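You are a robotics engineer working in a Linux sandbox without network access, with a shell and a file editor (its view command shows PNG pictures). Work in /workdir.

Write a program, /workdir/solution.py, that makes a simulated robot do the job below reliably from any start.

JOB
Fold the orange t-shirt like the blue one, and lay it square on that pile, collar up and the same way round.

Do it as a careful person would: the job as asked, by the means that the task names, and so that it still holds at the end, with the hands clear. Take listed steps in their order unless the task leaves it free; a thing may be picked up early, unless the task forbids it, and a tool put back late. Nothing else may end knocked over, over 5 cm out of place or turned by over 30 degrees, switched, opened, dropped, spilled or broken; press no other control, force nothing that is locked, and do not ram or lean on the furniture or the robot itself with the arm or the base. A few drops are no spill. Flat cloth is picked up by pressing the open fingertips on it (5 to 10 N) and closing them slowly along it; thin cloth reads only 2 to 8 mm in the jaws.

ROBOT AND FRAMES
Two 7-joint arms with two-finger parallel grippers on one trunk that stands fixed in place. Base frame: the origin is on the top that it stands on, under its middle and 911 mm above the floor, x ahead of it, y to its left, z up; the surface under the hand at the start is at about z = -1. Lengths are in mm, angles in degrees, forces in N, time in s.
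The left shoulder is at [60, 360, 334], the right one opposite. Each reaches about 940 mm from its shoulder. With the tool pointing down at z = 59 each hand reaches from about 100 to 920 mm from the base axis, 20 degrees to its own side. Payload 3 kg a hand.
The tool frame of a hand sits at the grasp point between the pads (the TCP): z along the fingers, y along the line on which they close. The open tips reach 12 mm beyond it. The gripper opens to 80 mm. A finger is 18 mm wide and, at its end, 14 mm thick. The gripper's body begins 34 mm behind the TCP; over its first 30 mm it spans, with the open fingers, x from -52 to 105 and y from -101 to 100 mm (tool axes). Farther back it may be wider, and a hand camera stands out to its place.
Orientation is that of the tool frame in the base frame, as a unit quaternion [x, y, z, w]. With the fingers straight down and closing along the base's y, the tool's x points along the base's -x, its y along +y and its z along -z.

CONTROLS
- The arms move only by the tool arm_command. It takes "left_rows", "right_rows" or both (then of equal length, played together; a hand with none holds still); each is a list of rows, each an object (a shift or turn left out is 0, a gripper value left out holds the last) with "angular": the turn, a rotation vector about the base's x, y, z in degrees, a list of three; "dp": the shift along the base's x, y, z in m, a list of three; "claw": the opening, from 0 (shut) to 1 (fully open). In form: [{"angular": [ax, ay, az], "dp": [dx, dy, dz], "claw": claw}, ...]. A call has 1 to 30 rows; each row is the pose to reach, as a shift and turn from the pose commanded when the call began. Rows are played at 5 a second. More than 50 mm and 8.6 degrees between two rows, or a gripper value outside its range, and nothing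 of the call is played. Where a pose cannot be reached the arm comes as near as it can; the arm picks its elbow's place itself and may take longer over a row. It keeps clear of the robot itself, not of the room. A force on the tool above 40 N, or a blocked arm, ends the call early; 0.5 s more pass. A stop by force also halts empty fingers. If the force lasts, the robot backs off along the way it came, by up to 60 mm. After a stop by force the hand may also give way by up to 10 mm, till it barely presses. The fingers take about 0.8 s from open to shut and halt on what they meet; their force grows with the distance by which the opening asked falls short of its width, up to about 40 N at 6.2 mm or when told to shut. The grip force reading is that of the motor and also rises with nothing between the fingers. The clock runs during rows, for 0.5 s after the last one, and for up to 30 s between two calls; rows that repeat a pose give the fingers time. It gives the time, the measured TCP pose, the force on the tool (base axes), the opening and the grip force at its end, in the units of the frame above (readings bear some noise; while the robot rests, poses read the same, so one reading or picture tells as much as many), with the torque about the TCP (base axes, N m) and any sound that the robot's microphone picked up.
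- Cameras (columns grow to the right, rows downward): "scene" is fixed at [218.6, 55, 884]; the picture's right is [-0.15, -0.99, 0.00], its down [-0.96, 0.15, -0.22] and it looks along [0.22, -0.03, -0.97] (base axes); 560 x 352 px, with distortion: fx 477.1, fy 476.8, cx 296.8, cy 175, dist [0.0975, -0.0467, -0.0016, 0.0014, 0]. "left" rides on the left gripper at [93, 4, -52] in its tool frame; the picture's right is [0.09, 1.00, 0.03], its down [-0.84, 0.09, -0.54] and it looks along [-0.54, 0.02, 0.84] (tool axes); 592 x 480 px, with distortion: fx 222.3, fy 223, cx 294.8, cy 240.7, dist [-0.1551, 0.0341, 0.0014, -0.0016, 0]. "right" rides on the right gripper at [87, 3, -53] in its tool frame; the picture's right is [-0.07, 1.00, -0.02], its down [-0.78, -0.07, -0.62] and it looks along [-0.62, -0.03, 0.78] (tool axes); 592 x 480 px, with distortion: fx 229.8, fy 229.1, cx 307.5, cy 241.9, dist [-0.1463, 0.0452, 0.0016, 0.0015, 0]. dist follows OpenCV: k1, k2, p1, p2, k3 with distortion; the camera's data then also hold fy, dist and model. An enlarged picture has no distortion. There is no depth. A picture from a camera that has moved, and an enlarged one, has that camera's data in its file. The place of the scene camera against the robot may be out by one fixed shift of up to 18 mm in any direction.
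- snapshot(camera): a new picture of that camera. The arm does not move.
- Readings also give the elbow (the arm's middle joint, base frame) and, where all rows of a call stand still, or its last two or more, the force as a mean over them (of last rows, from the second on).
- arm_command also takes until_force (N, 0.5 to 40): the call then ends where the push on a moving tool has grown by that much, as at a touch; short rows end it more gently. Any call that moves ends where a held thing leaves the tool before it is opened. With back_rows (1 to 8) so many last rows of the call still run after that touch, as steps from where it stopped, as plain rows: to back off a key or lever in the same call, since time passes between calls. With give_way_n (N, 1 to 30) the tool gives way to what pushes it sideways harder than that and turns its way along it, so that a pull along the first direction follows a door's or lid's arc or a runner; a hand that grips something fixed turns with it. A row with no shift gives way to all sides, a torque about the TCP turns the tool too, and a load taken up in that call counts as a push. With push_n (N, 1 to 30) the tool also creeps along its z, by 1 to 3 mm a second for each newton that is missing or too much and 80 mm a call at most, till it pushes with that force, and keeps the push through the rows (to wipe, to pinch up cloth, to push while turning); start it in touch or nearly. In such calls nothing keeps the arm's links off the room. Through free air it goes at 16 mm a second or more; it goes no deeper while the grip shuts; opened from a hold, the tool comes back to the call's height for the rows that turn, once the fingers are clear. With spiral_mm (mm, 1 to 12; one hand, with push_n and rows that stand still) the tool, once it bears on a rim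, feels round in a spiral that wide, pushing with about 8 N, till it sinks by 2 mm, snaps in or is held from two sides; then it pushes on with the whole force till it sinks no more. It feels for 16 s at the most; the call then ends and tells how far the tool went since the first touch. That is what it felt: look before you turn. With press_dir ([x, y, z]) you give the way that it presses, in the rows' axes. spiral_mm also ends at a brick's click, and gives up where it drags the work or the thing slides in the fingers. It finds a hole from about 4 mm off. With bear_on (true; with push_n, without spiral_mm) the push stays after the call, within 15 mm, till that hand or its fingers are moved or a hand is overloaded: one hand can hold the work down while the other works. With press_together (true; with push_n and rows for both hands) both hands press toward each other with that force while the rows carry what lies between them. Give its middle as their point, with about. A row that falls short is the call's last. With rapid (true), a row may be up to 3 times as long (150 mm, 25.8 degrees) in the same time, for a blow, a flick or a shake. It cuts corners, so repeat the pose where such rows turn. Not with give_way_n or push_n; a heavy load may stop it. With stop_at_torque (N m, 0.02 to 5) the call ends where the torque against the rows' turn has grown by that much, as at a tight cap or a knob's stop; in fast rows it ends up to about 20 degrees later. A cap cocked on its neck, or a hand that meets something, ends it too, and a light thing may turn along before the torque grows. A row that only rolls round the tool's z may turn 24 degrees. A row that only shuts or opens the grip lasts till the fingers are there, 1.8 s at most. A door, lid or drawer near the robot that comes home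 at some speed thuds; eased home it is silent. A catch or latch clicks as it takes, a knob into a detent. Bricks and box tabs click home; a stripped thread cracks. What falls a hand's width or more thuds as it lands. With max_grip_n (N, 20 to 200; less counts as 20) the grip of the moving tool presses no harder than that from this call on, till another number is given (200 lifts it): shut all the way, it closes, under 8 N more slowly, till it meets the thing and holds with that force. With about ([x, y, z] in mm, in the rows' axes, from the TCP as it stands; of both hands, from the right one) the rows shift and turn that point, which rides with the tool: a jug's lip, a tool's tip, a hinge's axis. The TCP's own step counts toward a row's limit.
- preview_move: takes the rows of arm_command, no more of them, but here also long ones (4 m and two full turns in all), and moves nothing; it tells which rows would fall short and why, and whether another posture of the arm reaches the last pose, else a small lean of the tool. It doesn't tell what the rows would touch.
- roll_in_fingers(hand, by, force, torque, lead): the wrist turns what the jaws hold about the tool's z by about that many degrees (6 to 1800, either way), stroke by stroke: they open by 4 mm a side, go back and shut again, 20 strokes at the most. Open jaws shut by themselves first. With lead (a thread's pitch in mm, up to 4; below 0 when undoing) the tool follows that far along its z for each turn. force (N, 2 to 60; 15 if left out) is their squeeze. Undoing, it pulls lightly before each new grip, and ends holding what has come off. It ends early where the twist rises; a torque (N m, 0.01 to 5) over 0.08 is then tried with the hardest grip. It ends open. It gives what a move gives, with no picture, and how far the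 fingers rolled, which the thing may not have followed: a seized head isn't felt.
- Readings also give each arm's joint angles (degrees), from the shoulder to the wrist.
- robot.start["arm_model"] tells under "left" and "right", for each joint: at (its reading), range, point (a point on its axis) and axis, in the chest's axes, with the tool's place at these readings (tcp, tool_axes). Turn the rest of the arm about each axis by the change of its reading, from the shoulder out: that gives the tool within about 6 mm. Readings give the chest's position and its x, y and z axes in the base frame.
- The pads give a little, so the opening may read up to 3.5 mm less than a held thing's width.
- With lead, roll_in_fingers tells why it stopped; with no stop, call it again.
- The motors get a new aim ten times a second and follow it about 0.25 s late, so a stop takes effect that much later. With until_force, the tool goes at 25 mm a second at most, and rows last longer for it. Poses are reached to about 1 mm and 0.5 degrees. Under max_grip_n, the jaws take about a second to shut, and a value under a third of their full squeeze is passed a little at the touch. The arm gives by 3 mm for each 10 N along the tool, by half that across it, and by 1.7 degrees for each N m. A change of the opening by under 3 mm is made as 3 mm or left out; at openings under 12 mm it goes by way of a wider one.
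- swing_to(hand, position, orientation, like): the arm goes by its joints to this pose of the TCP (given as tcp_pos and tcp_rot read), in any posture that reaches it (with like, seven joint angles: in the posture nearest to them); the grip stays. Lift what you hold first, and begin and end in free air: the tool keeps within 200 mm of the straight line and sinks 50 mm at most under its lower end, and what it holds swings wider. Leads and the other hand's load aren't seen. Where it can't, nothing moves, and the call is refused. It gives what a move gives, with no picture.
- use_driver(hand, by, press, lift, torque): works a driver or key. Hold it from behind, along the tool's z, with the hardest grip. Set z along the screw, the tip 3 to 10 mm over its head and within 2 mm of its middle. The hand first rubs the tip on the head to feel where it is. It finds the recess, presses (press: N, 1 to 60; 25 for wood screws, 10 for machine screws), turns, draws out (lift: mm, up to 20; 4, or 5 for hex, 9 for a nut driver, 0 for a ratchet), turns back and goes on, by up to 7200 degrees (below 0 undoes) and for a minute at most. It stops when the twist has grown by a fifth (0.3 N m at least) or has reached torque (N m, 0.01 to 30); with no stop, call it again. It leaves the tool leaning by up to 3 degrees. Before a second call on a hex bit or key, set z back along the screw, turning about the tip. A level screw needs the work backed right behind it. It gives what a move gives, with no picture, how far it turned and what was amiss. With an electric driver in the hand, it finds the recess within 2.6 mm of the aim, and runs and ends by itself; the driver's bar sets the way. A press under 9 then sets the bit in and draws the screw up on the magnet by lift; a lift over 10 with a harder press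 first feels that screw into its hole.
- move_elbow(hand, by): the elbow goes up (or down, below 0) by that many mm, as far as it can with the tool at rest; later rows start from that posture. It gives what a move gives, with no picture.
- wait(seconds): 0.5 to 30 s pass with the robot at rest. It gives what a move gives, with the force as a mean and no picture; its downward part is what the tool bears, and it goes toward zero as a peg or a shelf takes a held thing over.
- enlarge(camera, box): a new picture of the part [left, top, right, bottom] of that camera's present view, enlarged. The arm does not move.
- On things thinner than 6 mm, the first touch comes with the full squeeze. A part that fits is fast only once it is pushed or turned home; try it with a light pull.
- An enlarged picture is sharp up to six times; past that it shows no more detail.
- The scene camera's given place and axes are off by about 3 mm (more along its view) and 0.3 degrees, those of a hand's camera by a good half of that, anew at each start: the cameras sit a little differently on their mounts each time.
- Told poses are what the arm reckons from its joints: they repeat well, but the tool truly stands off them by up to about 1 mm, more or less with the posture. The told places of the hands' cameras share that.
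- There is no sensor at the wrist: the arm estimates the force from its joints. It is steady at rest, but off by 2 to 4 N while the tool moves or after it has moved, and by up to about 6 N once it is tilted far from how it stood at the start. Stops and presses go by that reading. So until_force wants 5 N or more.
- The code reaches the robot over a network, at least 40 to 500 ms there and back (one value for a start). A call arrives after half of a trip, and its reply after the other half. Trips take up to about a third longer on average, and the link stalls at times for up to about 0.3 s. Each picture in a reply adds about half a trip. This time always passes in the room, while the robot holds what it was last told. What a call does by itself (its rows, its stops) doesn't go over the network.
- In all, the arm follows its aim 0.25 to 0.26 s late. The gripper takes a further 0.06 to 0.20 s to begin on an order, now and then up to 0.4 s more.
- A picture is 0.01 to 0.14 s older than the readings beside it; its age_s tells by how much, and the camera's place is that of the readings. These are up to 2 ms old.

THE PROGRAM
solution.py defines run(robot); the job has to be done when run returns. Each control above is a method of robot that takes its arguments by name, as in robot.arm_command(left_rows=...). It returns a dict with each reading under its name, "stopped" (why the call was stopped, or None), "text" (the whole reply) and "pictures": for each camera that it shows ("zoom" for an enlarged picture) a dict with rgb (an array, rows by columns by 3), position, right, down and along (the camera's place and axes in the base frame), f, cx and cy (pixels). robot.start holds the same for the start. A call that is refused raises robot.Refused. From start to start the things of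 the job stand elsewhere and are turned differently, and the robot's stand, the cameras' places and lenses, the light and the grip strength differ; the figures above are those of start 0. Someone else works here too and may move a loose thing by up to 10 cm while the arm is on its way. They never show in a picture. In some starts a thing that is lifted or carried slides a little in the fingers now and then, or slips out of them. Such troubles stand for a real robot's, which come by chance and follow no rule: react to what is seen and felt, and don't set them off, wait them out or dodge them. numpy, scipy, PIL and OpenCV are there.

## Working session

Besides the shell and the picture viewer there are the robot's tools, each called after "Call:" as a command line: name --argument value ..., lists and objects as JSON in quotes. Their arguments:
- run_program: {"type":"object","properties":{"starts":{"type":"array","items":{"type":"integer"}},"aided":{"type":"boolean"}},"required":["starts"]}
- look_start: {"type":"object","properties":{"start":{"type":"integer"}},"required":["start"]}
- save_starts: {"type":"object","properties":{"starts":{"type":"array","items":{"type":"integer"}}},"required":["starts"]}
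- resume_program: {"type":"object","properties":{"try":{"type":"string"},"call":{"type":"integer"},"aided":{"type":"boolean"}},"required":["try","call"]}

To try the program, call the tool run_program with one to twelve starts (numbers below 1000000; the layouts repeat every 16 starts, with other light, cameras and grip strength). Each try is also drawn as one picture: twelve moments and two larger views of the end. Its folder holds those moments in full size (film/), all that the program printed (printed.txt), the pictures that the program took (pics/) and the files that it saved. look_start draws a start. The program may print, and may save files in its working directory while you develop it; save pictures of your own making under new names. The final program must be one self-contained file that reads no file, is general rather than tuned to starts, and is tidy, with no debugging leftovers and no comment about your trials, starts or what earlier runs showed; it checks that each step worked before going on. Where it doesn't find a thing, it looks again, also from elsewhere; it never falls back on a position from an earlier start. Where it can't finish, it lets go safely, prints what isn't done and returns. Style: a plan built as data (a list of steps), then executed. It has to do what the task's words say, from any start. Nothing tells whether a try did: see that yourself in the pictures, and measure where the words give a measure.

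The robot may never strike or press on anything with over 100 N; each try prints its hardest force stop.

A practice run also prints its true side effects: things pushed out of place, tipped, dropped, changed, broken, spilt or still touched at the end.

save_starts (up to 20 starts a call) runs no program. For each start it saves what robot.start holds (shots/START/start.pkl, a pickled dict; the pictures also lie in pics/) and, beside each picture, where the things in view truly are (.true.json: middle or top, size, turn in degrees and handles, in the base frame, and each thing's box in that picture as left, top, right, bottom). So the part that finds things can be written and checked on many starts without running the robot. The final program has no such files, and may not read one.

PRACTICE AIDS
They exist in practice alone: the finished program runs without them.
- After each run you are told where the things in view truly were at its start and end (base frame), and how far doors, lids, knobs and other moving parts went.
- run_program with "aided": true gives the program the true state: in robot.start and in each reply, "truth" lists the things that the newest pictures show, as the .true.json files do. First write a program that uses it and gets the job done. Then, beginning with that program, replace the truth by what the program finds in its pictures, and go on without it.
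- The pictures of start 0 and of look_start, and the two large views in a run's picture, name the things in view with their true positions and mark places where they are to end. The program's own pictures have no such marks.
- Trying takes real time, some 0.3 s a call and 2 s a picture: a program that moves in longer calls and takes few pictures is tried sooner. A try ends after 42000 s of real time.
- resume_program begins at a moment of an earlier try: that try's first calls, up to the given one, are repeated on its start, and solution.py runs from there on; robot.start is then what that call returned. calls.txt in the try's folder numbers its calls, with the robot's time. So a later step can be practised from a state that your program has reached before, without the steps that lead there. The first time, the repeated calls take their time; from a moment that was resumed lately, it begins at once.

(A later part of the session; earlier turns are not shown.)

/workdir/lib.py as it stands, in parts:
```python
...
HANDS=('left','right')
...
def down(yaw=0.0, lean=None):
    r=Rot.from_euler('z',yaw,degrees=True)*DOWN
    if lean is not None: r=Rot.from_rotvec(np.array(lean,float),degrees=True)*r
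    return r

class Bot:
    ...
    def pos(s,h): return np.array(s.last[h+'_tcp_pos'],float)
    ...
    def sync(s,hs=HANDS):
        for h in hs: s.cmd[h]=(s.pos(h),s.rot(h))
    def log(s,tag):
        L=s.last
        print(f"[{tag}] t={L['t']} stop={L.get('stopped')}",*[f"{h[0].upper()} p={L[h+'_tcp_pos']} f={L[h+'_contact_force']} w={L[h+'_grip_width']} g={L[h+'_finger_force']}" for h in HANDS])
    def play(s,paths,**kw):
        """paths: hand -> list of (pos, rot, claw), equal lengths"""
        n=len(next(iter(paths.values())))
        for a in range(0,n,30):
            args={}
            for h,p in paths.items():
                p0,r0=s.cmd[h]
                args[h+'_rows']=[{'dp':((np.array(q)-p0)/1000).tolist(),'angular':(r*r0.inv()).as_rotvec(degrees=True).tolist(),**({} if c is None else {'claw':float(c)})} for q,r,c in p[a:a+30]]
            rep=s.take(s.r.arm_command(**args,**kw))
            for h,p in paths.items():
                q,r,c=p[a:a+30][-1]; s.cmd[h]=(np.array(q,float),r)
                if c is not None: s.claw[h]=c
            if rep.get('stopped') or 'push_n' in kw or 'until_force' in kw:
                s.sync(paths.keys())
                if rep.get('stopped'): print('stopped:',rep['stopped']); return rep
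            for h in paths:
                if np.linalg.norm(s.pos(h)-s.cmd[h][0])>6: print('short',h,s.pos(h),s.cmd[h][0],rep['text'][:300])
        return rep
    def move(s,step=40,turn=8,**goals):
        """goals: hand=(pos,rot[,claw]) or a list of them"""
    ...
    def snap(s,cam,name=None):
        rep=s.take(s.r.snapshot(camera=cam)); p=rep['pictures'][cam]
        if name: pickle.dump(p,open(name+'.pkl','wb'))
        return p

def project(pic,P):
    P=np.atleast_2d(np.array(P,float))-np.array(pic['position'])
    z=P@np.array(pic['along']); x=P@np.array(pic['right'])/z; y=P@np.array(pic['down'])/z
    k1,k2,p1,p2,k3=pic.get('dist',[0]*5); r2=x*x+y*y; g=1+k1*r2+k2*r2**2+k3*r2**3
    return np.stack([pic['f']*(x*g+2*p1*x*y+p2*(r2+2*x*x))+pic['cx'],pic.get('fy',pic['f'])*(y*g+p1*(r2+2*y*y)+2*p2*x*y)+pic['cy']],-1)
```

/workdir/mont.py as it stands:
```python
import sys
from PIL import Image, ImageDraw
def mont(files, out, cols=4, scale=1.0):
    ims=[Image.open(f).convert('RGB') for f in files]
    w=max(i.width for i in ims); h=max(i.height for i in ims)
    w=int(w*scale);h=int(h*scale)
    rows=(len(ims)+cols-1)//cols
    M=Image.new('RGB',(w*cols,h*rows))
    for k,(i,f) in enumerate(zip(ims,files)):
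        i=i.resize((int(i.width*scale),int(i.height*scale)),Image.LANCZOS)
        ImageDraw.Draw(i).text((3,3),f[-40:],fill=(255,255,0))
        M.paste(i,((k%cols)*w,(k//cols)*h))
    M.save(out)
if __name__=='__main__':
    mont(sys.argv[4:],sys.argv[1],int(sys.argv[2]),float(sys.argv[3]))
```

Call:
run_program --starts '[4]' --aided true

```text
start 4: the program ran to its end; ended at 27 s after 21 calls; force stops 0; side effects: none; picture: runs/002_start4/film.png
truly, at the start (base frame, mm): orange t-shirt middle [479.0, 159.0, -7.0], its own corners (two of the hem, then the upper outer ends) [[266.0, 348.0, -8.0], [231.0, 17.0, -7.0], [567.0, -104.0, -7.0], [619.0, 398.0, -7.0]], the middle of its top edge [681.0, 138.0, -8.0], 100% lying open; splint basket middle [528.0, 573.0, 33.0], turned -89.0 degrees; folded blue t-shirt middle [355.0, -274.0, 28.0]; folded yellow t-shirt middle [350.0, -281.0, 8.0]; linen board middle [354.0, -278.0, -6.0], turned -82.0 degrees; coffee strainer middle [784.0, 420.0, 12.0], turned -3.0 degrees
truly, at the end (base frame, mm): orange t-shirt middle [479.0, 159.0, -7.0], its own corners (two of the hem, then the upper outer ends) [[266.0, 348.0, -8.0], [231.0, 17.0, -7.0], [567.0, -104.0, -7.0], [619.0, 398.0, -7.0]], the middle of its top edge [681.0, 138.0, -8.0], 100% lying open; folded blue t-shirt middle [355.0, -274.0, 28.0]; folded yellow t-shirt middle [350.0, -281.0, 8.0]; linen board middle [354.0, -278.0, -6.0], turned -82.0 degrees
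truly, parts that move: peninsula drawer slides from 0 (shut) to 382 (open) mm: -0 at the start, -0 to -0 on the way, -0 at the end
f=[0.5, 0.6, 0.0] w=79.9 g=0.0
short left [437.7 398.7 286.5] [406.92375563 256.67488559 152.5       ] t: 15.6
left_tcp_pos: [437.7, 398.7, 286.5]
left_tcp_rot: [0.028, 1.0, -0.001, 0.0]
left_contact_force: [0.2, -0.4, 0.1]
left_torque: [-0.17, 0.07, -0.03]
left_grip_width: 40.1
left_finger_force: 0.1
left_joint angles: [59.2, -53.4, -59.8, 149.0, -46.6, 72.3, 28.2]
left_elbow: [4.0, 593.0, 555.9]
ri
[lift] t=15.6 stop=None L p=[437.7, 398.7, 286.5] f=[0.2, -0.4, 0.1] w=40.1 g=0.1 R p=[360.2, -201.8, 254.3] f=[0.8, 0.8, -0.1] w=79.9 g=0.0
short left [616.9 380.4 156.2] [585.97847944 238.251914    22.5       ] t: 19.6
left_tcp_pos: [616.9, 380.4, 156.2]
left_tcp_rot: [0.027, 1.0, -0.001, -0.001]
left_contact_force: [0.6, 1.0, -0.8]
left_torque: [-0.32, 0.07, 0.09]
left_grip_width: 40.1
left_finger_force: 0.0
left_joint angles: [110.3, -45.0, -108.5, 121.6, -54.0, 55.9, 29.7]
left_elbow: [217.0, 560.0, 538
[over] t=19.6 stop=None L p=[616.9, 380.4, 156.2] f=[0.6, 1.0, -0.8] w=40.1 g=0.0 R p=[360.2, -201.9, 254.3] f=[0.9, 0.6, -0.1] w=79.9 g=0.1
short left [616.8 380.4 156.2] [585.97847944 238.251914    22.5       ] t: 20.8
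left_tcp_pos: [616.8, 380.4, 156.2]
left_tcp_rot: [0.027, 1.0, -0.001, 0.0]
left_contact_force: [1.1, 0.7, -0.7]
left_mean force: [1.1, 0.73, -0.67]
left_torque: [-0.32, 0.14, 0.0]
left_grip_width: 40.1
left_finger_force: 0.0
left_joint angles: [110.2, -45.0, -108.4, 121.7, -54.1, 55.7, 29.8
short left [617.  380.9 276.3] [585.97847944 238.251914   142.5       ] t: 22.3
left_tcp_pos: [617.0, 380.9, 276.3]
left_tcp_rot: [0.027, 1.0, -0.001, 0.001]
left_contact_force: [0.1, 1.8, -0.1]
left_torque: [-0.35, 0.18, 0.12]
left_grip_width: 40.1
left_finger_force: 0.1
left_joint angles: [100.3, -38.5, -92.6, 118.2, -42.5, 66.6, 23.8]
left_elbow: [177.0, 541.8, 579.2
short left [380.8 702.3 484. ] [350. 560. 350.] t: 25.8
left_tcp_pos: [380.8, 702.3, 484.0]
left_tcp_rot: [0.001, 1.0, 0.002, -0.002]
left_contact_force: [1.3, 0.6, -0.1]
left_torque: [-0.16, 0.1, 0.09]
left_grip_width: 40.1
left_finger_force: 0.0
left_joint angles: [45.1, -54.7, -57.5, 110.2, -45.0, 102.4, -9.1]
left_elbow: [-55.0, 573.9, 552.8]
{'name': 'orange t-shirt', 'centre': [479.0, 159.0, -7.0], 'corners': [[619.0, 398.0, -7.0], [266.0, 348.0, -8.0], [231.0, 17.0, -7.0], [567.0, -104.0, -7.0]], 'top_z': -1.0, 'own_corners': [[266.0, 348.0, -8.0], [231.0, 17.0, -7.0], [567.0, -104.0, -7.0], [619.0, 398.0, -7.0]], 'lies_open': 1.0, 'neck': [681.0, 138.0, -8.0]} 24.76717519760132
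```

```bash
cd /workdir; ls runs/002_start4 runs/002_start4/pics; cut -c1-260 runs/002_start4/printed.txt | head -42; cut -c1-200 runs/002_start4/calls.txt | head -8
```

```text
runs/002_start4:
calls.txt
film
film.png
pics
printed.txt
solution.py

runs/002_start4/pics:
000_left.json
000_left.png
000_right.json
000_right.png
000_scene.json
000_scene.png
002_scene.json
002_scene.png
003_right.json
003_right.png
004_zoom.json
004_zoom.png
005_zoom.json
005_zoom.png
010_left.json
010_left.png
012_left.json
012_left.png
013_right.json
013_right.png
016_right.json
016_right.png
017_scene.json
017_scene.png
023_scene.json
023_scene.png
024_right.json
024_right.png
<class 'list'>
t: 2.4
left_tcp_pos: [350.1, 559.8, 349.6]
left_tcp_rot: [0.0, 1.0, -0.001, 0.002]
left_contact_force: [1.8, -0.6, -1.3]
left_torque: [-0.08, 0.13, -0.04]
left_grip_width: 79.9
left_finger_force: 0.1
left_joint angles: [-18.8, -37.5, -14.2, 150.2, -9.2, 66.6, -26.4]
left_elbow: [-68.1, 338.1, 632.9]
right_tcp_pos: [374.3, -273.7, 259.5]
right_tcp_rot: [0.0, 1.0, 0.002, 0.001]
right_contact_force: [1.4, 0.7, 0.6]
right_torque: [-0.08, 0.24, -0.03]
right_grip_width: 79.9
right_finger_force: 0.1
right_joint angles: [21.6, -35.5, -6.8, 163.6, -4.8, 51.6, 19.0]
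right_elbow: [-44.8, -412.1, 638.9]
left joints allow a turn about the tool's z of: [230.0, -210.0]
right joints allow a turn about the tool's z of: [140.0, -270.0]
chest position: [0.1, -0.2, 333.9]
chest axes: [[1.0, 0.0, 0.0], [0.0, 1.0, 0.0], [0.0, 0.0, 1.0]] [] 1.7485888004302979
{'position': array([ 47.3, 225.8, 843.1]), 'right': array([-0.3441, -0.9389,  0.    ]), 'down': array([-0.8122,  0.2976, -0.5018]), 'along': array([ 0.4711, -0.1727, -0.865 ]), 'f': 1641.8, 'cx': 484.6, 'cy': 318.2, 'age_s': 0.072, 'rgb': (350, 560, 3)}
{'position': array([ 47.3, 225.8, 843.1]), 'right': array([-0.3441, -0.9389,  0.    ]), 'down': array([-0.8122,  0.2976, -0.5018]), 'along': array([ 0.4711, -0.1727, -0.865 ]), 'f': 914.2, 'cx': 6.2, 'cy': 165.0, 'age_s': 0.082, 'rgb': (350, 560, 3)}
short left [318.1 410.9 187.1] [287.55393976 268.95686664  32.5       ] t: 8.1
left_tcp_pos: [318.1, 410.9, 187.1]
left_tcp_rot: [0.027, 1.0, -0.001, 0.001]
left_contact_force: [1.3, 1.2, -1.6]
left_torque: [-0.18, 0.17, 0.14]
left_grip_width: 40.1
left_finger_force: 0.0
left_joint angles: [35.7, -64.4, -62.8, 173.9, -60.3, 67.3, 26.7]
left_elbow: [-115.0, 576.9, 505.0]
short right [ 360.1 -201.4  254.6] [ 350. -150.  250.] t: 8.1
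left_tcp_pos: [318.1, 410.9, 187.1]
left_tcp_rot: [0.027, 1.0, -0.001, 0.001]
left_contact_force: [1.3, 1.2, -1.6]
left_torque: [-0.18, 0.17, 0.14]
left_grip_width: 40.1
left_finger_force: 0.0
left_joint angles: [35.7, -64.4, -62.8, 173.9, -60.3, 67.3, 26.7]
left_elbow: [-115.0, 576.9, 505.0]
1 2.4 s arm_command
2 2.7 s snapshot
3 3.3 s snapshot
4 4.0 s enlarge
5 4.8 s enlarge
6 8.1 s arm_command
7 9.2 s arm_command
8 10.4 s arm_command
```

View /workdir/runs/002_start4/film.png

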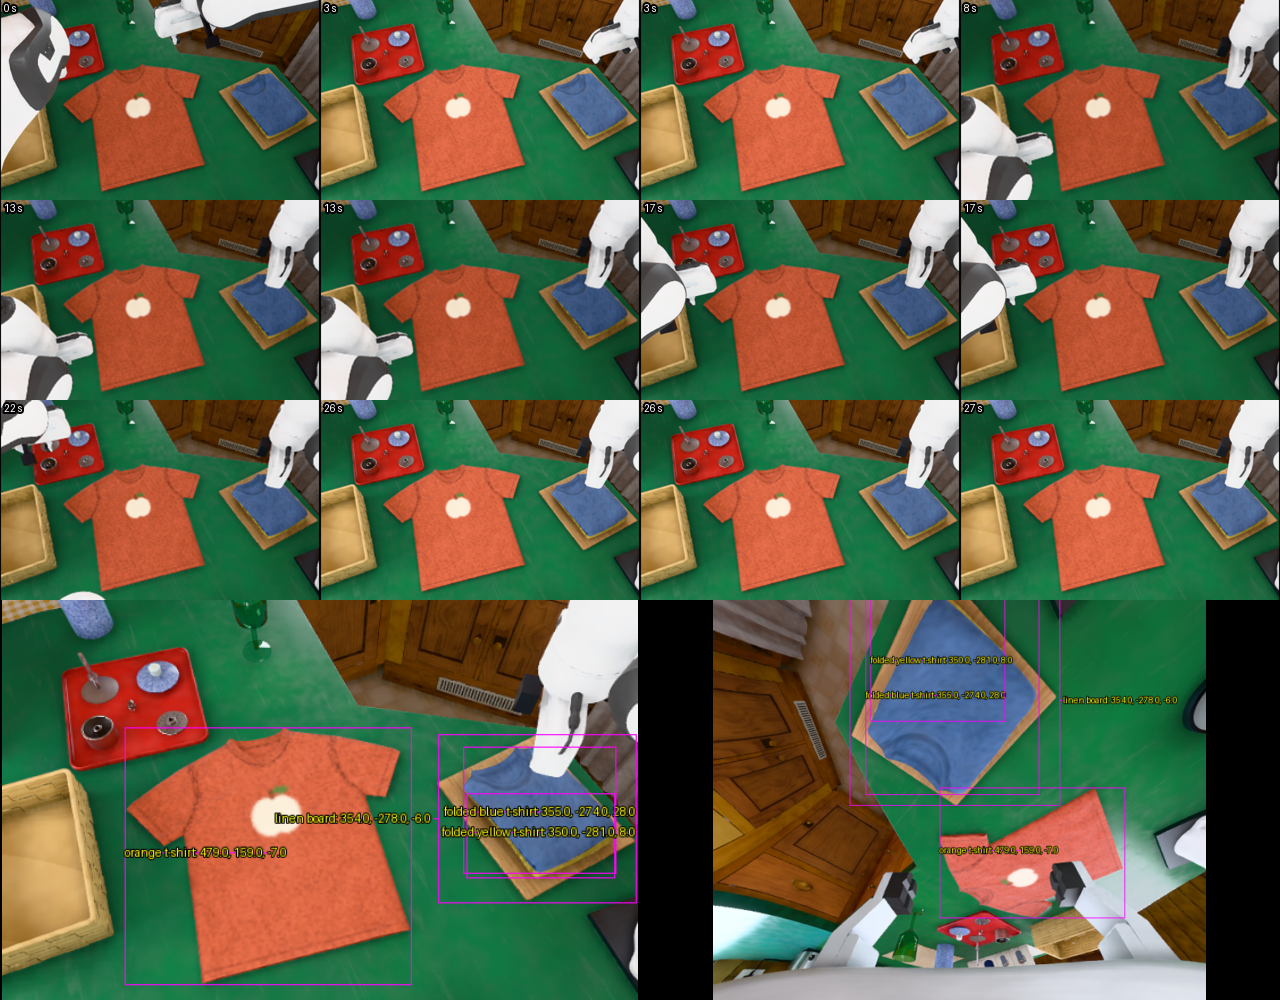

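```bash
cd /workdir; R=runs/002_start4; python3 mont.py m1.png 2 1.3 $R/pics/004_zoom.png $R/pics/005_zoom.png $R/pics/003_right.png $R/pics/010_left.png; grep -n -A24 '^\[touch' $R/printed.txt | cut -c1-250 | tail -12;  grep -n -A26 '^\[pinch' $R/printed.txt | cut -c1-250 | tail -12
```

```text
57-right_contact_force: [0.5, 0.6, -0.1]
58-right_torque: [-0.03, 0.09, -0.08]
59-right_grip_width: 79.9
60-right_finger_force: 0.0
61-right_joint angles: [38.7, -32.2, -11.7, 161.7, -8.2, 50.1, -18.5]
62-right_elbow: [-6.8, -434.8, 645.0]
63-left joints allow a turn about the tool's z of: [0.0, -90.0]
64-chest position: [0.1, -0.2, 333.9]
65-chest axes: [[1.0, 0.0, 0.0], [0.0, 1.0, 0.0], [0.0, 0.0, 1.0]]
66-[pinch] t=10.4 stop=None L p=[318.8, 410.9, 186.5] f=[1.4, 0.8, -1.5] w=40.1 g=0.0 R p=[360.2, -201.8, 254.3] f=[0.6, 0.6, -0.1] w=79.9 g=0.1
67-t: 10.4
68-left_tcp_pos: [318.8, 410.9, 186.5]
81-right_grip_width: 79.9
82-right_finger_force: 0.1
83-right_joint angles: [38.7, -32.2, -11.7, 161.8, -8.2, 50.1, -18.5]
84-right_elbow: [-7.0, -435.9, 645.0]
85-left joints allow a turn about the tool's z of: [0.0, -90.0]
86-chest position: [0.1, -0.2, 333.9]
87-chest axes: [[1.0, 0.0, 0.0], [0.0, 1.0, 0.0], [0.0, 0.0, 1.0]]
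88-short left [318.7 410.8 186.5] [287.55393976 268.95686664  52.5       ] t: 12.1
89-left_tcp_pos: [318.7, 410.8, 186.5]
90-left_tcp_rot: [0.027, 1.0, -0.001, 0.001]
91-left_contact_force: [1.4, 0.8, -1.4]
92-left_torque: [-0.14, 0.17, 0.12]
```

View /workdir/m1.png

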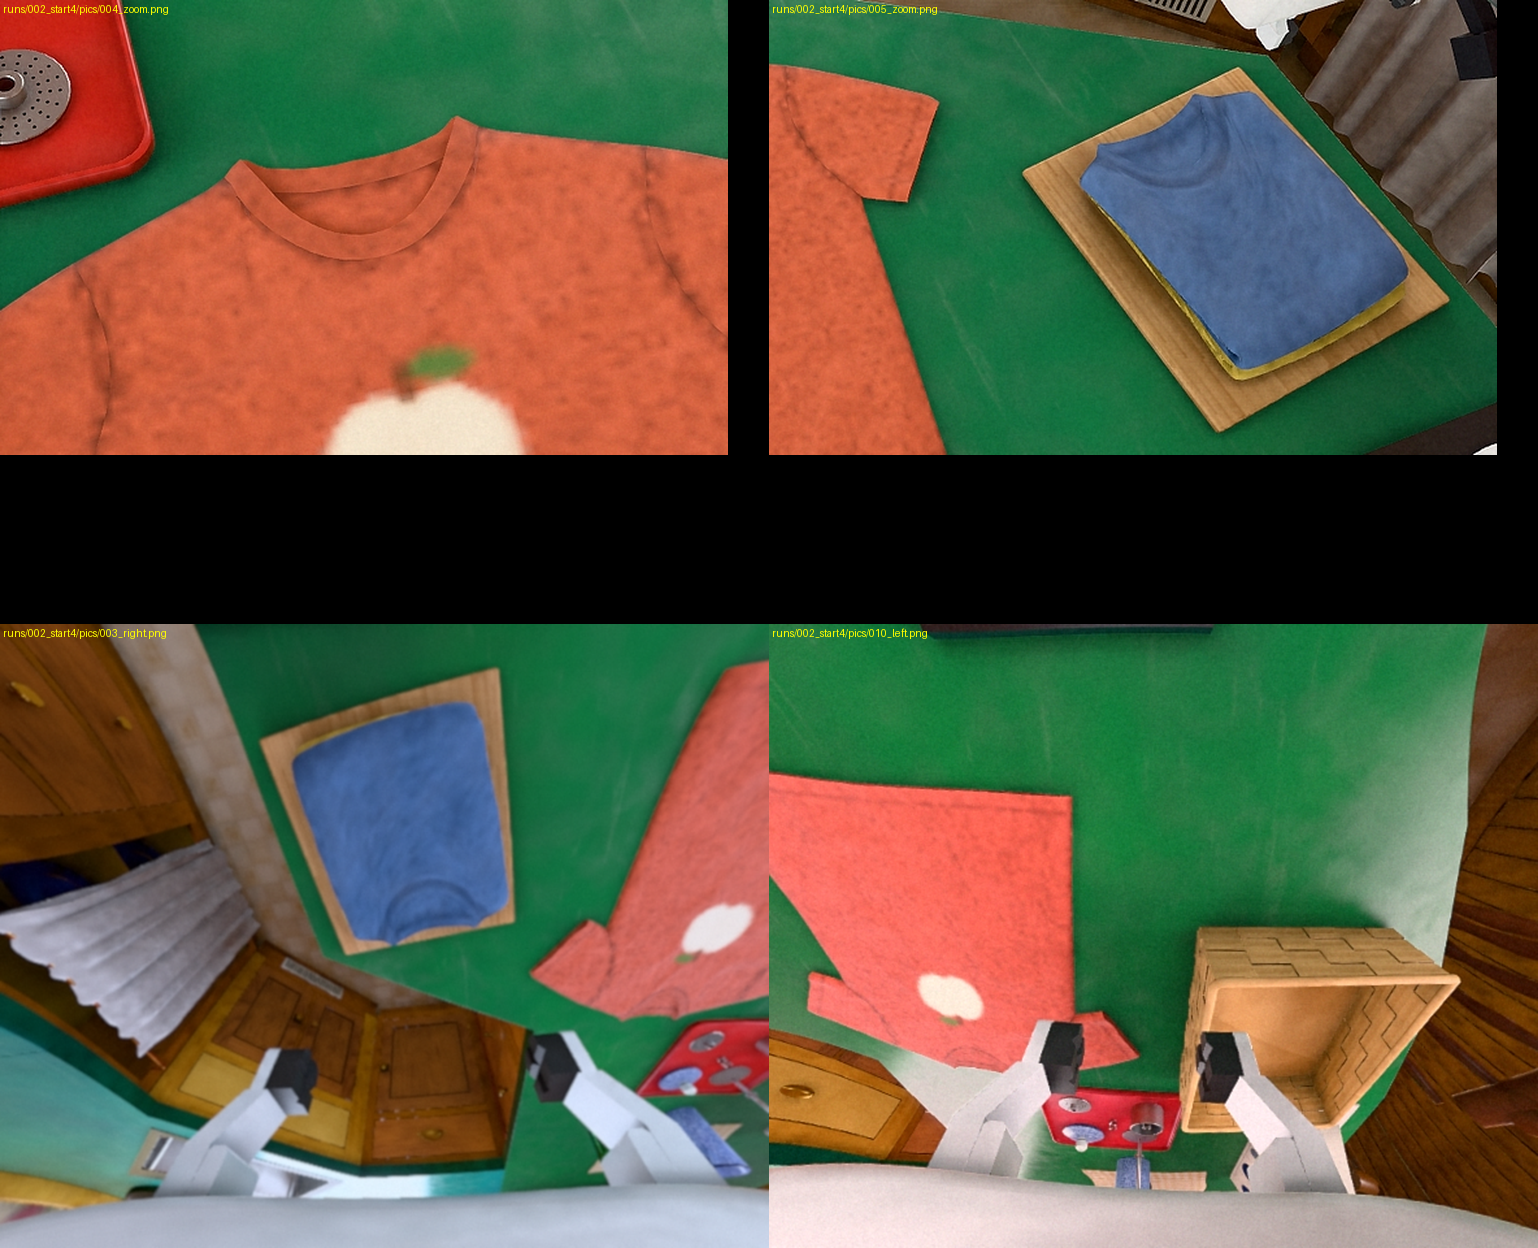

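```bash
cd /workdir; R=runs/002_start4; sed -n 43,66p $R/printed.txt | cut -c1-200 | grep -v '^right\|^chest'
cat > kin.py <<'E'
import numpy as np, pickle
from scipy.spatial.transform import Rotation as Rot
class Arm:
    def __init__(s,start,h):
        m=start['arm_model'][h]; s.at=np.radians(m['at']); s.lim=np.radians(m['range']); c=np.array(start['chest position'])
        s.pt=np.array(m['point'])+c; s.ax=np.array(m['axis']); s.ax/=np.linalg.norm(s.ax,axis=1)[:,None]; s.tcp=np.array(m['tcp'])+c; s.R=np.array(m['tool_axes']).T
    def fk(s,q):
        R=np.eye(3); t=np.zeros(3); P=[];A=[]
        Rs=Rot.from_rotvec(s.ax*(q-s.at)[:,None]).as_matrix()
        for i in range(7):
            P.append(R@s.pt[i]+t); A.append(R@s.ax[i])
            t=t+R@(s.pt[i]-Rs[i]@s.pt[i]); R=R@Rs[i]
        return R@s.tcp+t,R@s.R,np.array(P),np.array(A)
if __name__=='__main__':
    st=pickle.load(open('shots/4/start.pkl','rb'))
    a=Arm(st,'left')
    for q in ([35.7, -64.4, -62.8, 173.9, -60.3, 67.3, 26.7],[-18.8, -37.5, -14.2, 150.2, -9.2, 66.6, -26.4],[0,0,0,174,0,0,0],[0,0,0,170,0,0,0],[0,0,0,165,0,0,0],[0,0,0,160,0,0,0],[0,0,0,26,0,0,0],[0,0,0,40,0,0,0],[0,0,0,60,0,0,0]):
        p,R,P,A=a.fk(np.radians(q)); print(q,p.round(),P[4].round(),np.linalg.norm(P[4]-P[0]).round())
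    p,R,P,A=a.fk(a.at); print(R.T@(P[4]-p), R.T@(P[6]-p))
E
python3 kin.py
```

```text
[above] t=8.1 stop=None L p=[318.1, 410.9, 187.1] f=[1.3, 1.2, -1.6] w=40.1 g=0.0 R p=[360.1, -201.4, 254.6] f=[0.7, 0.3, 0.0] w=79.9 g=0.1
[touch] t=9.2 stop=None L p=[317.8, 411.3, 187.4] f=[1.1, 0.9, -1.8] w=40.1 g=0.0 R p=[360.2, -201.6, 254.3] f=[0.5, 0.6, -0.1] w=79.9 g=0.0
t: 9.2
left_tcp_pos: [317.8, 411.3, 187.4]
left_tcp_rot: [0.027, 1.0, -0.001, 0.001]
left_contact_force: [1.1, 0.9, -1.8]
left_torque: [-0.16, 0.11, 0.14]
left_grip_width: 40.1
left_finger_force: 0.0
left_joint angles: [35.5, -64.5, -62.7, 173.9, -60.3, 67.3, 26.6]
left_elbow: [-115.8, 576.1, 504.0]
left hand out of reach, approached as far as the arm can: row 1 (row 1: the arm would meet the robot's body; short by 4.0 mm and 0.0 degrees)
left joints allow a turn about the tool's z of: [0.0, -90.0]
[pinch] t=10.4 stop=None L p=[318.8, 410.9, 186.5] f=[1.4, 0.8, -1.5] w=40.1 g=0.0 R p=[360.2, -201.8, 254.3] f=[0.6, 0.6, -0.1] w=79.9 g=0.1
[35.7, -64.4, -62.8, 173.9, -60.3, 67.3, 26.7] [318. 410. 187.] [241. 454. 394.] 213.0
[-18.8, -37.5, -14.2, 150.2, -9.2, 66.6, -26.4] [350. 560. 350.] [270. 521. 556.] 346.0
[0, 0, 0, 174, 0, 0, 0] [374. 360.  80.] [265. 360. 277.] 213.0
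[0, 0, 0, 170, 0, 0, 0] [413. 360.  97.] [291. 360. 286.] 235.0
[0, 0, 0, 165, 0, 0, 0] [460. 360. 123.] [322. 360. 300.] 264.0
[0, 0, 0, 160, 0, 0, 0] [505. 360. 153.] [352. 360. 317.] 292.0
[0, 0, 0, 26, 0, 0, 0] [ 248.  360. 1256.] [ 237.  360. 1031.] 719.0
[0, 0, 0, 40, 0, 0, 0] [ 392.  360. 1212.] [326. 360. 997.] 715.0
[0, 0, 0, 60, 0, 0, 0] [ 569.  360. 1093.] [434. 360. 913.] 690.0
[  87.27673  -11.03868 -207.04016] [ 4.0000000e-02  1.4000000e-04 -1.0000032e+02]
```

```bash
cd /workdir; python3 - <<'E'
s=open('lib.py').read()
s=s.replace("""            for h in paths:
                if np.linalg.norm(s.pos(h)-s.cmd[h][0])>6: print('short',h,s.pos(h),s.cmd[h][0],rep['text'][:300])
""","""            if 'out of reach' in rep['text']:
                print('SHORT',[l[:260] for l in rep['text'].split('\\n') if 'out of reach' in l]); s.sync(paths.keys()); return rep
""")
s=s.replace("""    def play(""","""    def extra(s):
        return [l[:300] for l in s.last['text'].split('\\n') if not l.startswith(('left_','right_','chest','t:','left joints','right joints'))]
    def play(""")
s=s.replace("for h in HANDS])\n    def extra","for h in HANDS],*s.extra())\n    def extra")
open('lib.py','w').write(s)
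E
cat > e2.py <<'E'
def run(robot):
    b=Bot(robot)
    T=b.truth['orange t-shirt']
    c=np.array(T['own_corners']); neck=np.array(T['neck']); hem=(c[0]+c[1])/2
    u=neck-hem; u[2]=0; u/=np.linalg.norm(u); v=np.array([-u[1],u[0],0]); yaw=np.degrees(np.arctan2(u[1],u[0]))
    t0=time.time()
    g=hem+u*25-v*90
    b.move(right=(g+[0,0,40],down(yaw),0.5),left=([480,300,150],down(-110)))
    b.log('above')
    rep=b.move(right=(g+[0,0,0],None),step=4,until_force=6); b.log('touch')
    b.snap('right')
    p0,r0=b.cmd['right']
    rep=b.play({'right':[(p0,r0,c_) for c_ in list(np.linspace(.5,0,11))+[0,0]]},push_n=7); b.log('pinch')
    b.snap('right');b.snap('left'); print(time.time()-t0)
    b.move(right=(g+[0,0,60],None),step=15); b.log('lift')
    b.snap('right'); b.snap('left')
    b.move(right=(g+u*80+[0,0,160],None),step=25); b.log('lift')
    b.snap('right'); b.snap('left'); b.snap('scene'); print(time.time()-t0)
    b.move(right=(g+u*300+[0,0,30],None),step=25); b.log('over')
    b.snap('right')
    b.move(right=(None,None,0.5)); b.move(right=(g+u*300+[0,0,150],None)); b.snap('right'); b.move(right=([450,-300,350],down(0)))
    b.snap('scene'); b.snap('left'); print(b.truth['orange t-shirt'],time.time()-t0)
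E
cat lib.py e2.py > solution.py
```

```text
(no output)
```

Call:
run_program --starts '[4]' --aided true

```text
start 4: the program ran to its end; ended at 33 s after 21 calls; force stops 0; side effects: none; picture: runs/003_start4/film.png
truly, at the start (base frame, mm): orange t-shirt middle [479.0, 159.0, -7.0], its own corners (two of the hem, then the upper outer ends) [[266.0, 348.0, -8.0], [231.0, 17.0, -7.0], [567.0, -104.0, -7.0], [619.0, 398.0, -7.0]], the middle of its top edge [681.0, 138.0, -8.0], 100% lying open; splint basket middle [528.0, 573.0, 33.0], turned -89.0 degrees; folded blue t-shirt middle [355.0, -274.0, 28.0]; folded yellow t-shirt middle [350.0, -281.0, 8.0]; linen board middle [354.0, -278.0, -6.0], turned -82.0 degrees; coffee strainer middle [784.0, 420.0, 12.0], turned -3.0 degrees
truly, at the end (base frame, mm): orange t-shirt middle [532.0, 135.0, -3.0], its own corners (two of the hem, then the upper outer ends) [[360.0, 148.0, 3.0], [512.0, 44.0, 10.0], [581.0, -108.0, -7.0], [592.0, 393.0, -6.0]], the middle of its top edge [680.0, 140.0, -8.0], 67% lying open; splint basket middle [528.0, 573.0, 33.0], turned -89.0 degrees; folded blue t-shirt middle [355.0, -274.0, 28.0]; spreader disc middle [777.0, 288.0, 0.0], turned -3.0 degrees; folded yellow t-shirt middle [350.0, -281.0, 8.0]; coffee strainer middle [784.0, 420.0, 12.0], turned -3.0 degrees; linen board middle [354.0, -278.0, -6.0], turned -82.0 degrees; coil spring middle [842.0, 355.0, 2.0], turned -3.0 degrees; red tray middle [846.0, 351.0, -4.0], turned -3.0 degrees; peninsula drawer middle [744.0, 162.0, -176.0], slid to -0.0 (shut 0.0, open 382.0); percolator lid middle [901.0, 290.0, 14.0], turned -3.0 degrees
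truly, parts that move: peninsula drawer slides from 0 (shut) to 382 (open) mm: -0 at the start, -0 to -0 on the way, -0 at the end
[above] t=3.5 stop=None L p=[480.3, 299.7, 149.4] f=[1.9, 1.7, 0.1] w=79.9 g=0.1 R p=[264.0, 90.5, 32.5] f=[1.2, 1.4, 1.4] w=40.1 g=0.0
stopped: stopped in row 9 (right hand): the force on the tool changed by as much as was asked; the commanded pose now lies on the row's line, as far along as the tool got
[touch] t=6.3 stop=stopped in row 9 (right hand): the force on the tool changed by as much as was asked; the commanded pose now lies on the row's line, as far along as the tool got L p=[480.1, 300.0, 149.6] f=[1.9, 1.8, 0.1] w=79.9 g=0.1 R p=[264.3, 90.9, 5.6] f=[1.2, 1.5, 3.4] w=40.1 g=0.1 stopped in row 9 (right hand): the force on the tool changed by as much as was asked; the commanded pose now lies on the row's line, as far along as the tool got
[pinch] t=13.1 stop=None L p=[480.1, 300.0, 149.6] f=[1.8, 1.8, 0.0] w=79.9 g=0.0 R p=[264.8, 90.7, 5.2] f=[1.1, 1.0, 7.3] w=3.1 g=33.1
80.42481279373169
[lift] t=16.0 stop=None L p=[480.1, 300.0, 149.5] f=[1.8, 1.7, 0.1] w=79.9 g=0.1 R p=[263.8, 89.7, 49.2] f=[2.5, 1.6, -1.2] w=3.1 g=33.0
[lift] t=19.4 stop=None L p=[480.1, 300.0, 149.5] f=[1.8, 1.8, 0.1] w=79.9 g=0.0 R p=[342.7, 81.4, 150.1] f=[-0.7, 2.4, -1.8] w=3.1 g=32.9
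136.92719435691833
[over] t=24.5 stop=None L p=[480.1, 300.0, 149.6] f=[1.8, 1.8, 0.1] w=79.9 g=0.0 R p=[562.1, 59.2, 20.3] f=[-0.2, 2.2, -0.8] w=3.1 g=33.3
{'name': 'orange t-shirt', 'centre': [532.0, 135.0, -3.0], 'corners': [[695.0, 86.0, -7.0], [581.0, 400.0, -6.0], [359.0, 148.0, -8.0], [571.0, -115.0, -6.0]], 'top_z': 36.0, 'own_corners': [[360.0, 148.0, 3.0], [512.0, 44.0, 10.0], [581.0, -108.0, -7.0], [592.0, 393.0, -6.0]], 'lies_open': 0.67, 'neck': [680.0, 140.0, -8.0]} 202.06793975830078
```

```bash
cd /workdir; R=runs/003_start4; python3 mont.py m1.png 4 0.8 $(ls $R/pics/*.png | grep -v 000_)
```

```text
(no output)
```

View /workdir/m1.png

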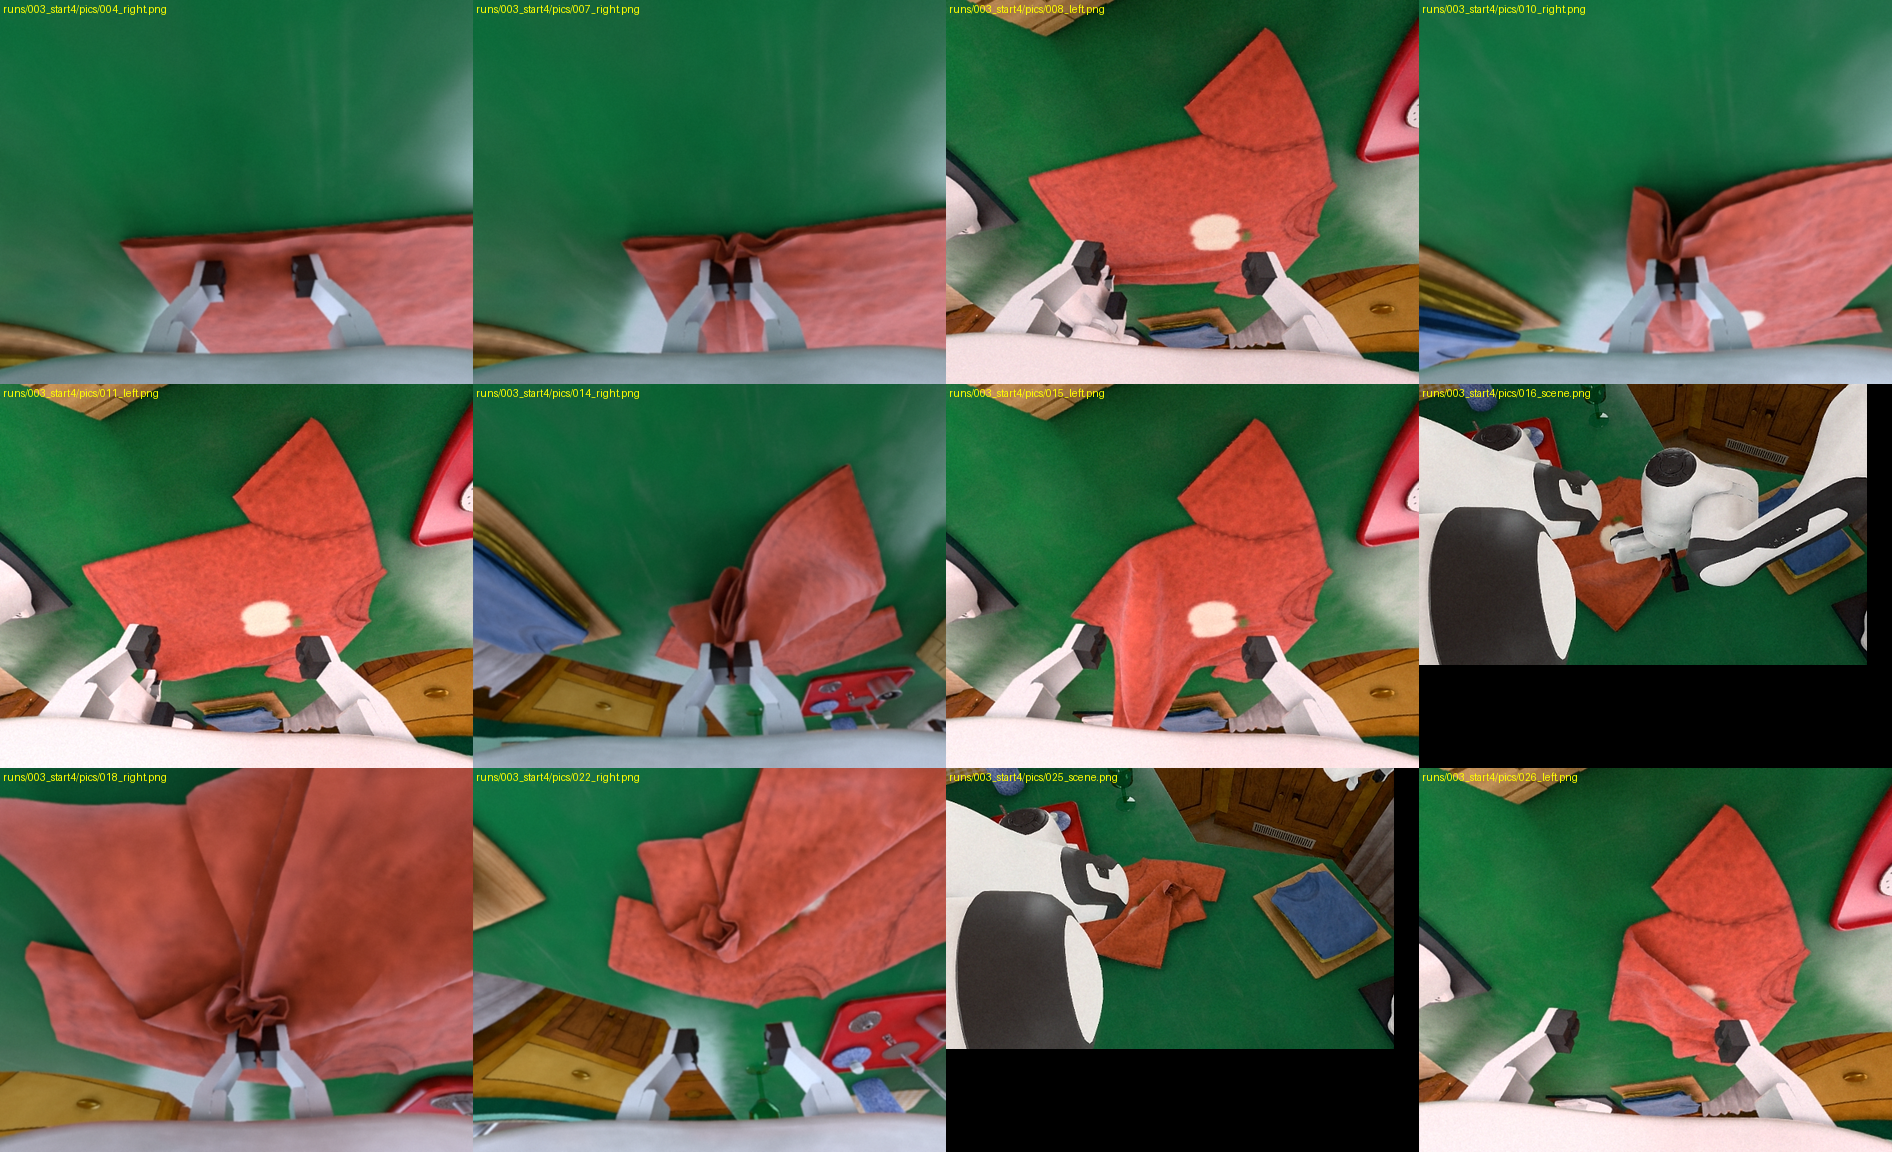

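View /workdir/runs/003_start4/film.png

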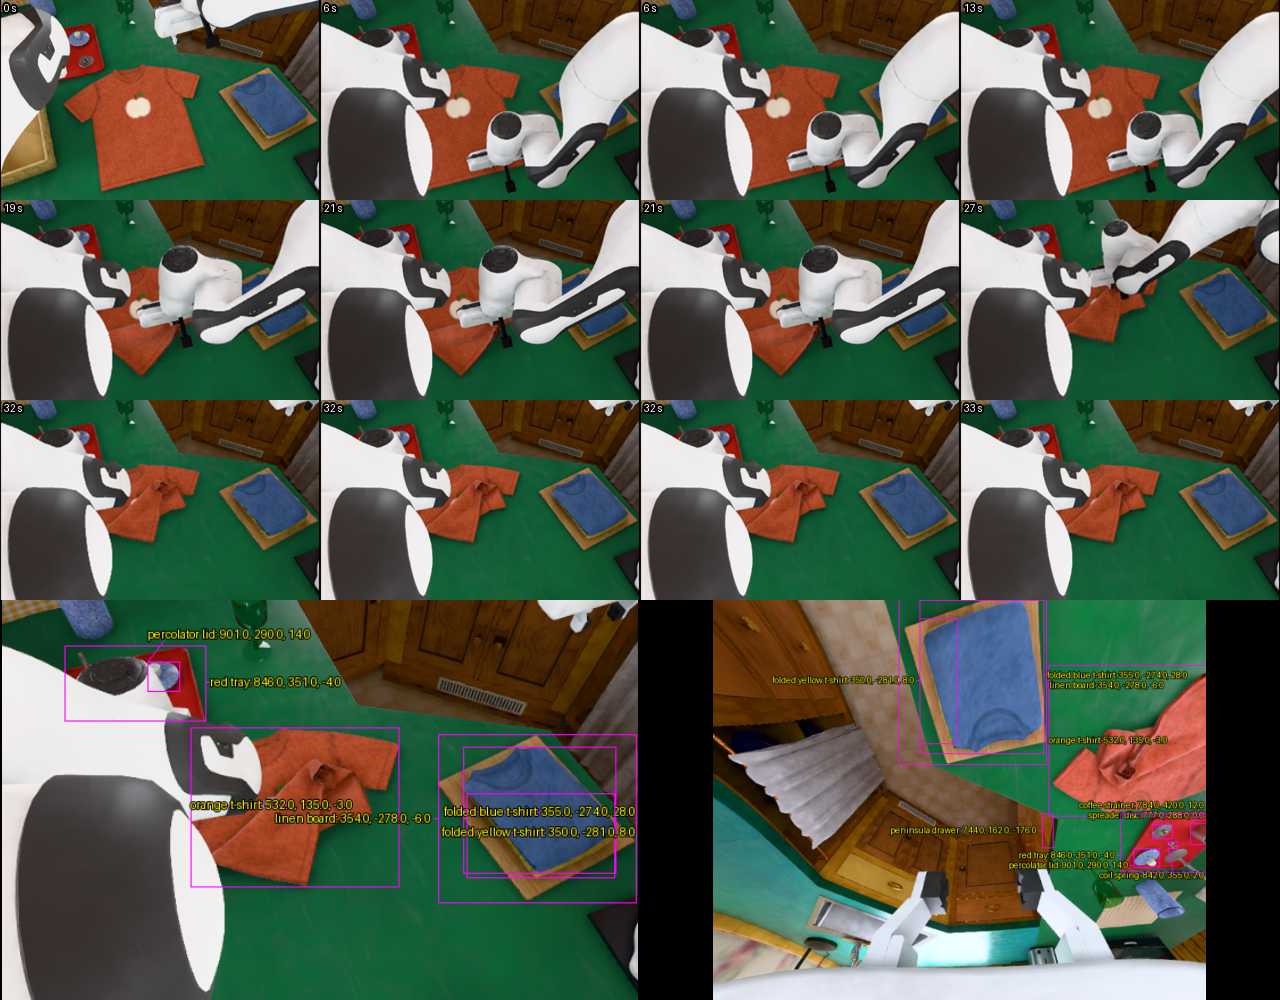

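```bash
cd /workdir; which gcc g++ cc clang; python3 -c "import numba" ; python3 -c "import matplotlib; print('mpl')"; cat > rect.py <<'E'
import json,numpy as np,cv2
from lib import project
def load(f):
    p=json.load(open(f.replace('.png','.json'))); p['rgb']=cv2.imread(f)[:,:,::-1].copy(); return p
def rect(pic,o,yaw,z,ur,vr,s=2.0,grid=50):
    u=np.array([np.cos(np.radians(yaw)),np.sin(np.radians(yaw)),0]); v=np.array([-u[1],u[0],0])
    U=np.arange(ur[1],ur[0],-1/s); V=np.arange(vr[1],vr[0],-1/s)
    P=np.array([o[0],o[1],z])+U[:,None,None]*u+V[None,:,None]*v
    m=project(pic,P.reshape(-1,3)).reshape(len(U),len(V),2).astype(np.float32)
    D=P-np.array(pic['position']); bad=(D@np.array(pic['along']))<0.4*np.linalg.norm(D,axis=2); m[bad]=-9
    im=cv2.remap(pic['rgb'],m[...,0],m[...,1],cv2.INTER_CUBIC)[:,:,::-1].copy(); g=im.copy()
    for a in range(-1000,1000,grid):
        y=int((ur[1]-a)*s); x=int((vr[1]-a)*s)
        cv2.line(g,(0,y),(im.shape[1],y),(255,255,255),1); cv2.line(g,(x,0),(x,im.shape[0]),(255,255,255),1)
    im=cv2.addWeighted(im,.75,g,.25,0)
    for a in range(-1000,1000,grid):
        y=int((ur[1]-a)*s); x=int((vr[1]-a)*s)
        cv2.putText(im,str(a),(0,y),0,.35,(0,255,255)); cv2.putText(im,str(a),(x,10),0,.35,(0,255,255))
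    return im
E
python3 - <<'E'
from rect import *
p=load('runs/002_start4/pics/002_scene.png')
a=rect(p,(248.5,182.5),np.degrees(np.arctan2(138-182.5,681-248.5)),-6,(-30,480),(-280,280),1.8)
p=load('runs/002_start4/pics/003_right.png')
b=rect(p,(355,-274),10,33,(-153,153),(-140,140),3)
h=min(len(a),len(b)); cv2.imwrite('m1.png',np.hstack([a[:h],b[:h]]))
E
```

```text
which: no gcc in (/usr/local/sbin:/usr/local/bin:/usr/sbin:/usr/bin:/sbin:/bin)
which: no g++ in (/usr/local/sbin:/usr/local/bin:/usr/sbin:/usr/bin:/sbin:/bin)
which: no cc in (/usr/local/sbin:/usr/local/bin:/usr/sbin:/usr/bin:/sbin:/bin)
which: no clang in (/usr/local/sbin:/usr/local/bin:/usr/sbin:/usr/bin:/sbin:/bin)
Traceback (most recent call last):
  File "<string>", line 1, in <module>
    import numba
ModuleNotFoundError: No module named 'numba'
Traceback (most recent call last):
  File "<string>", line 1, in <module>
    import matplotlib; print('mpl')
    ^^^^^^^^^^^^^^^^^
ModuleNotFoundError: No module named 'matplotlib'
```

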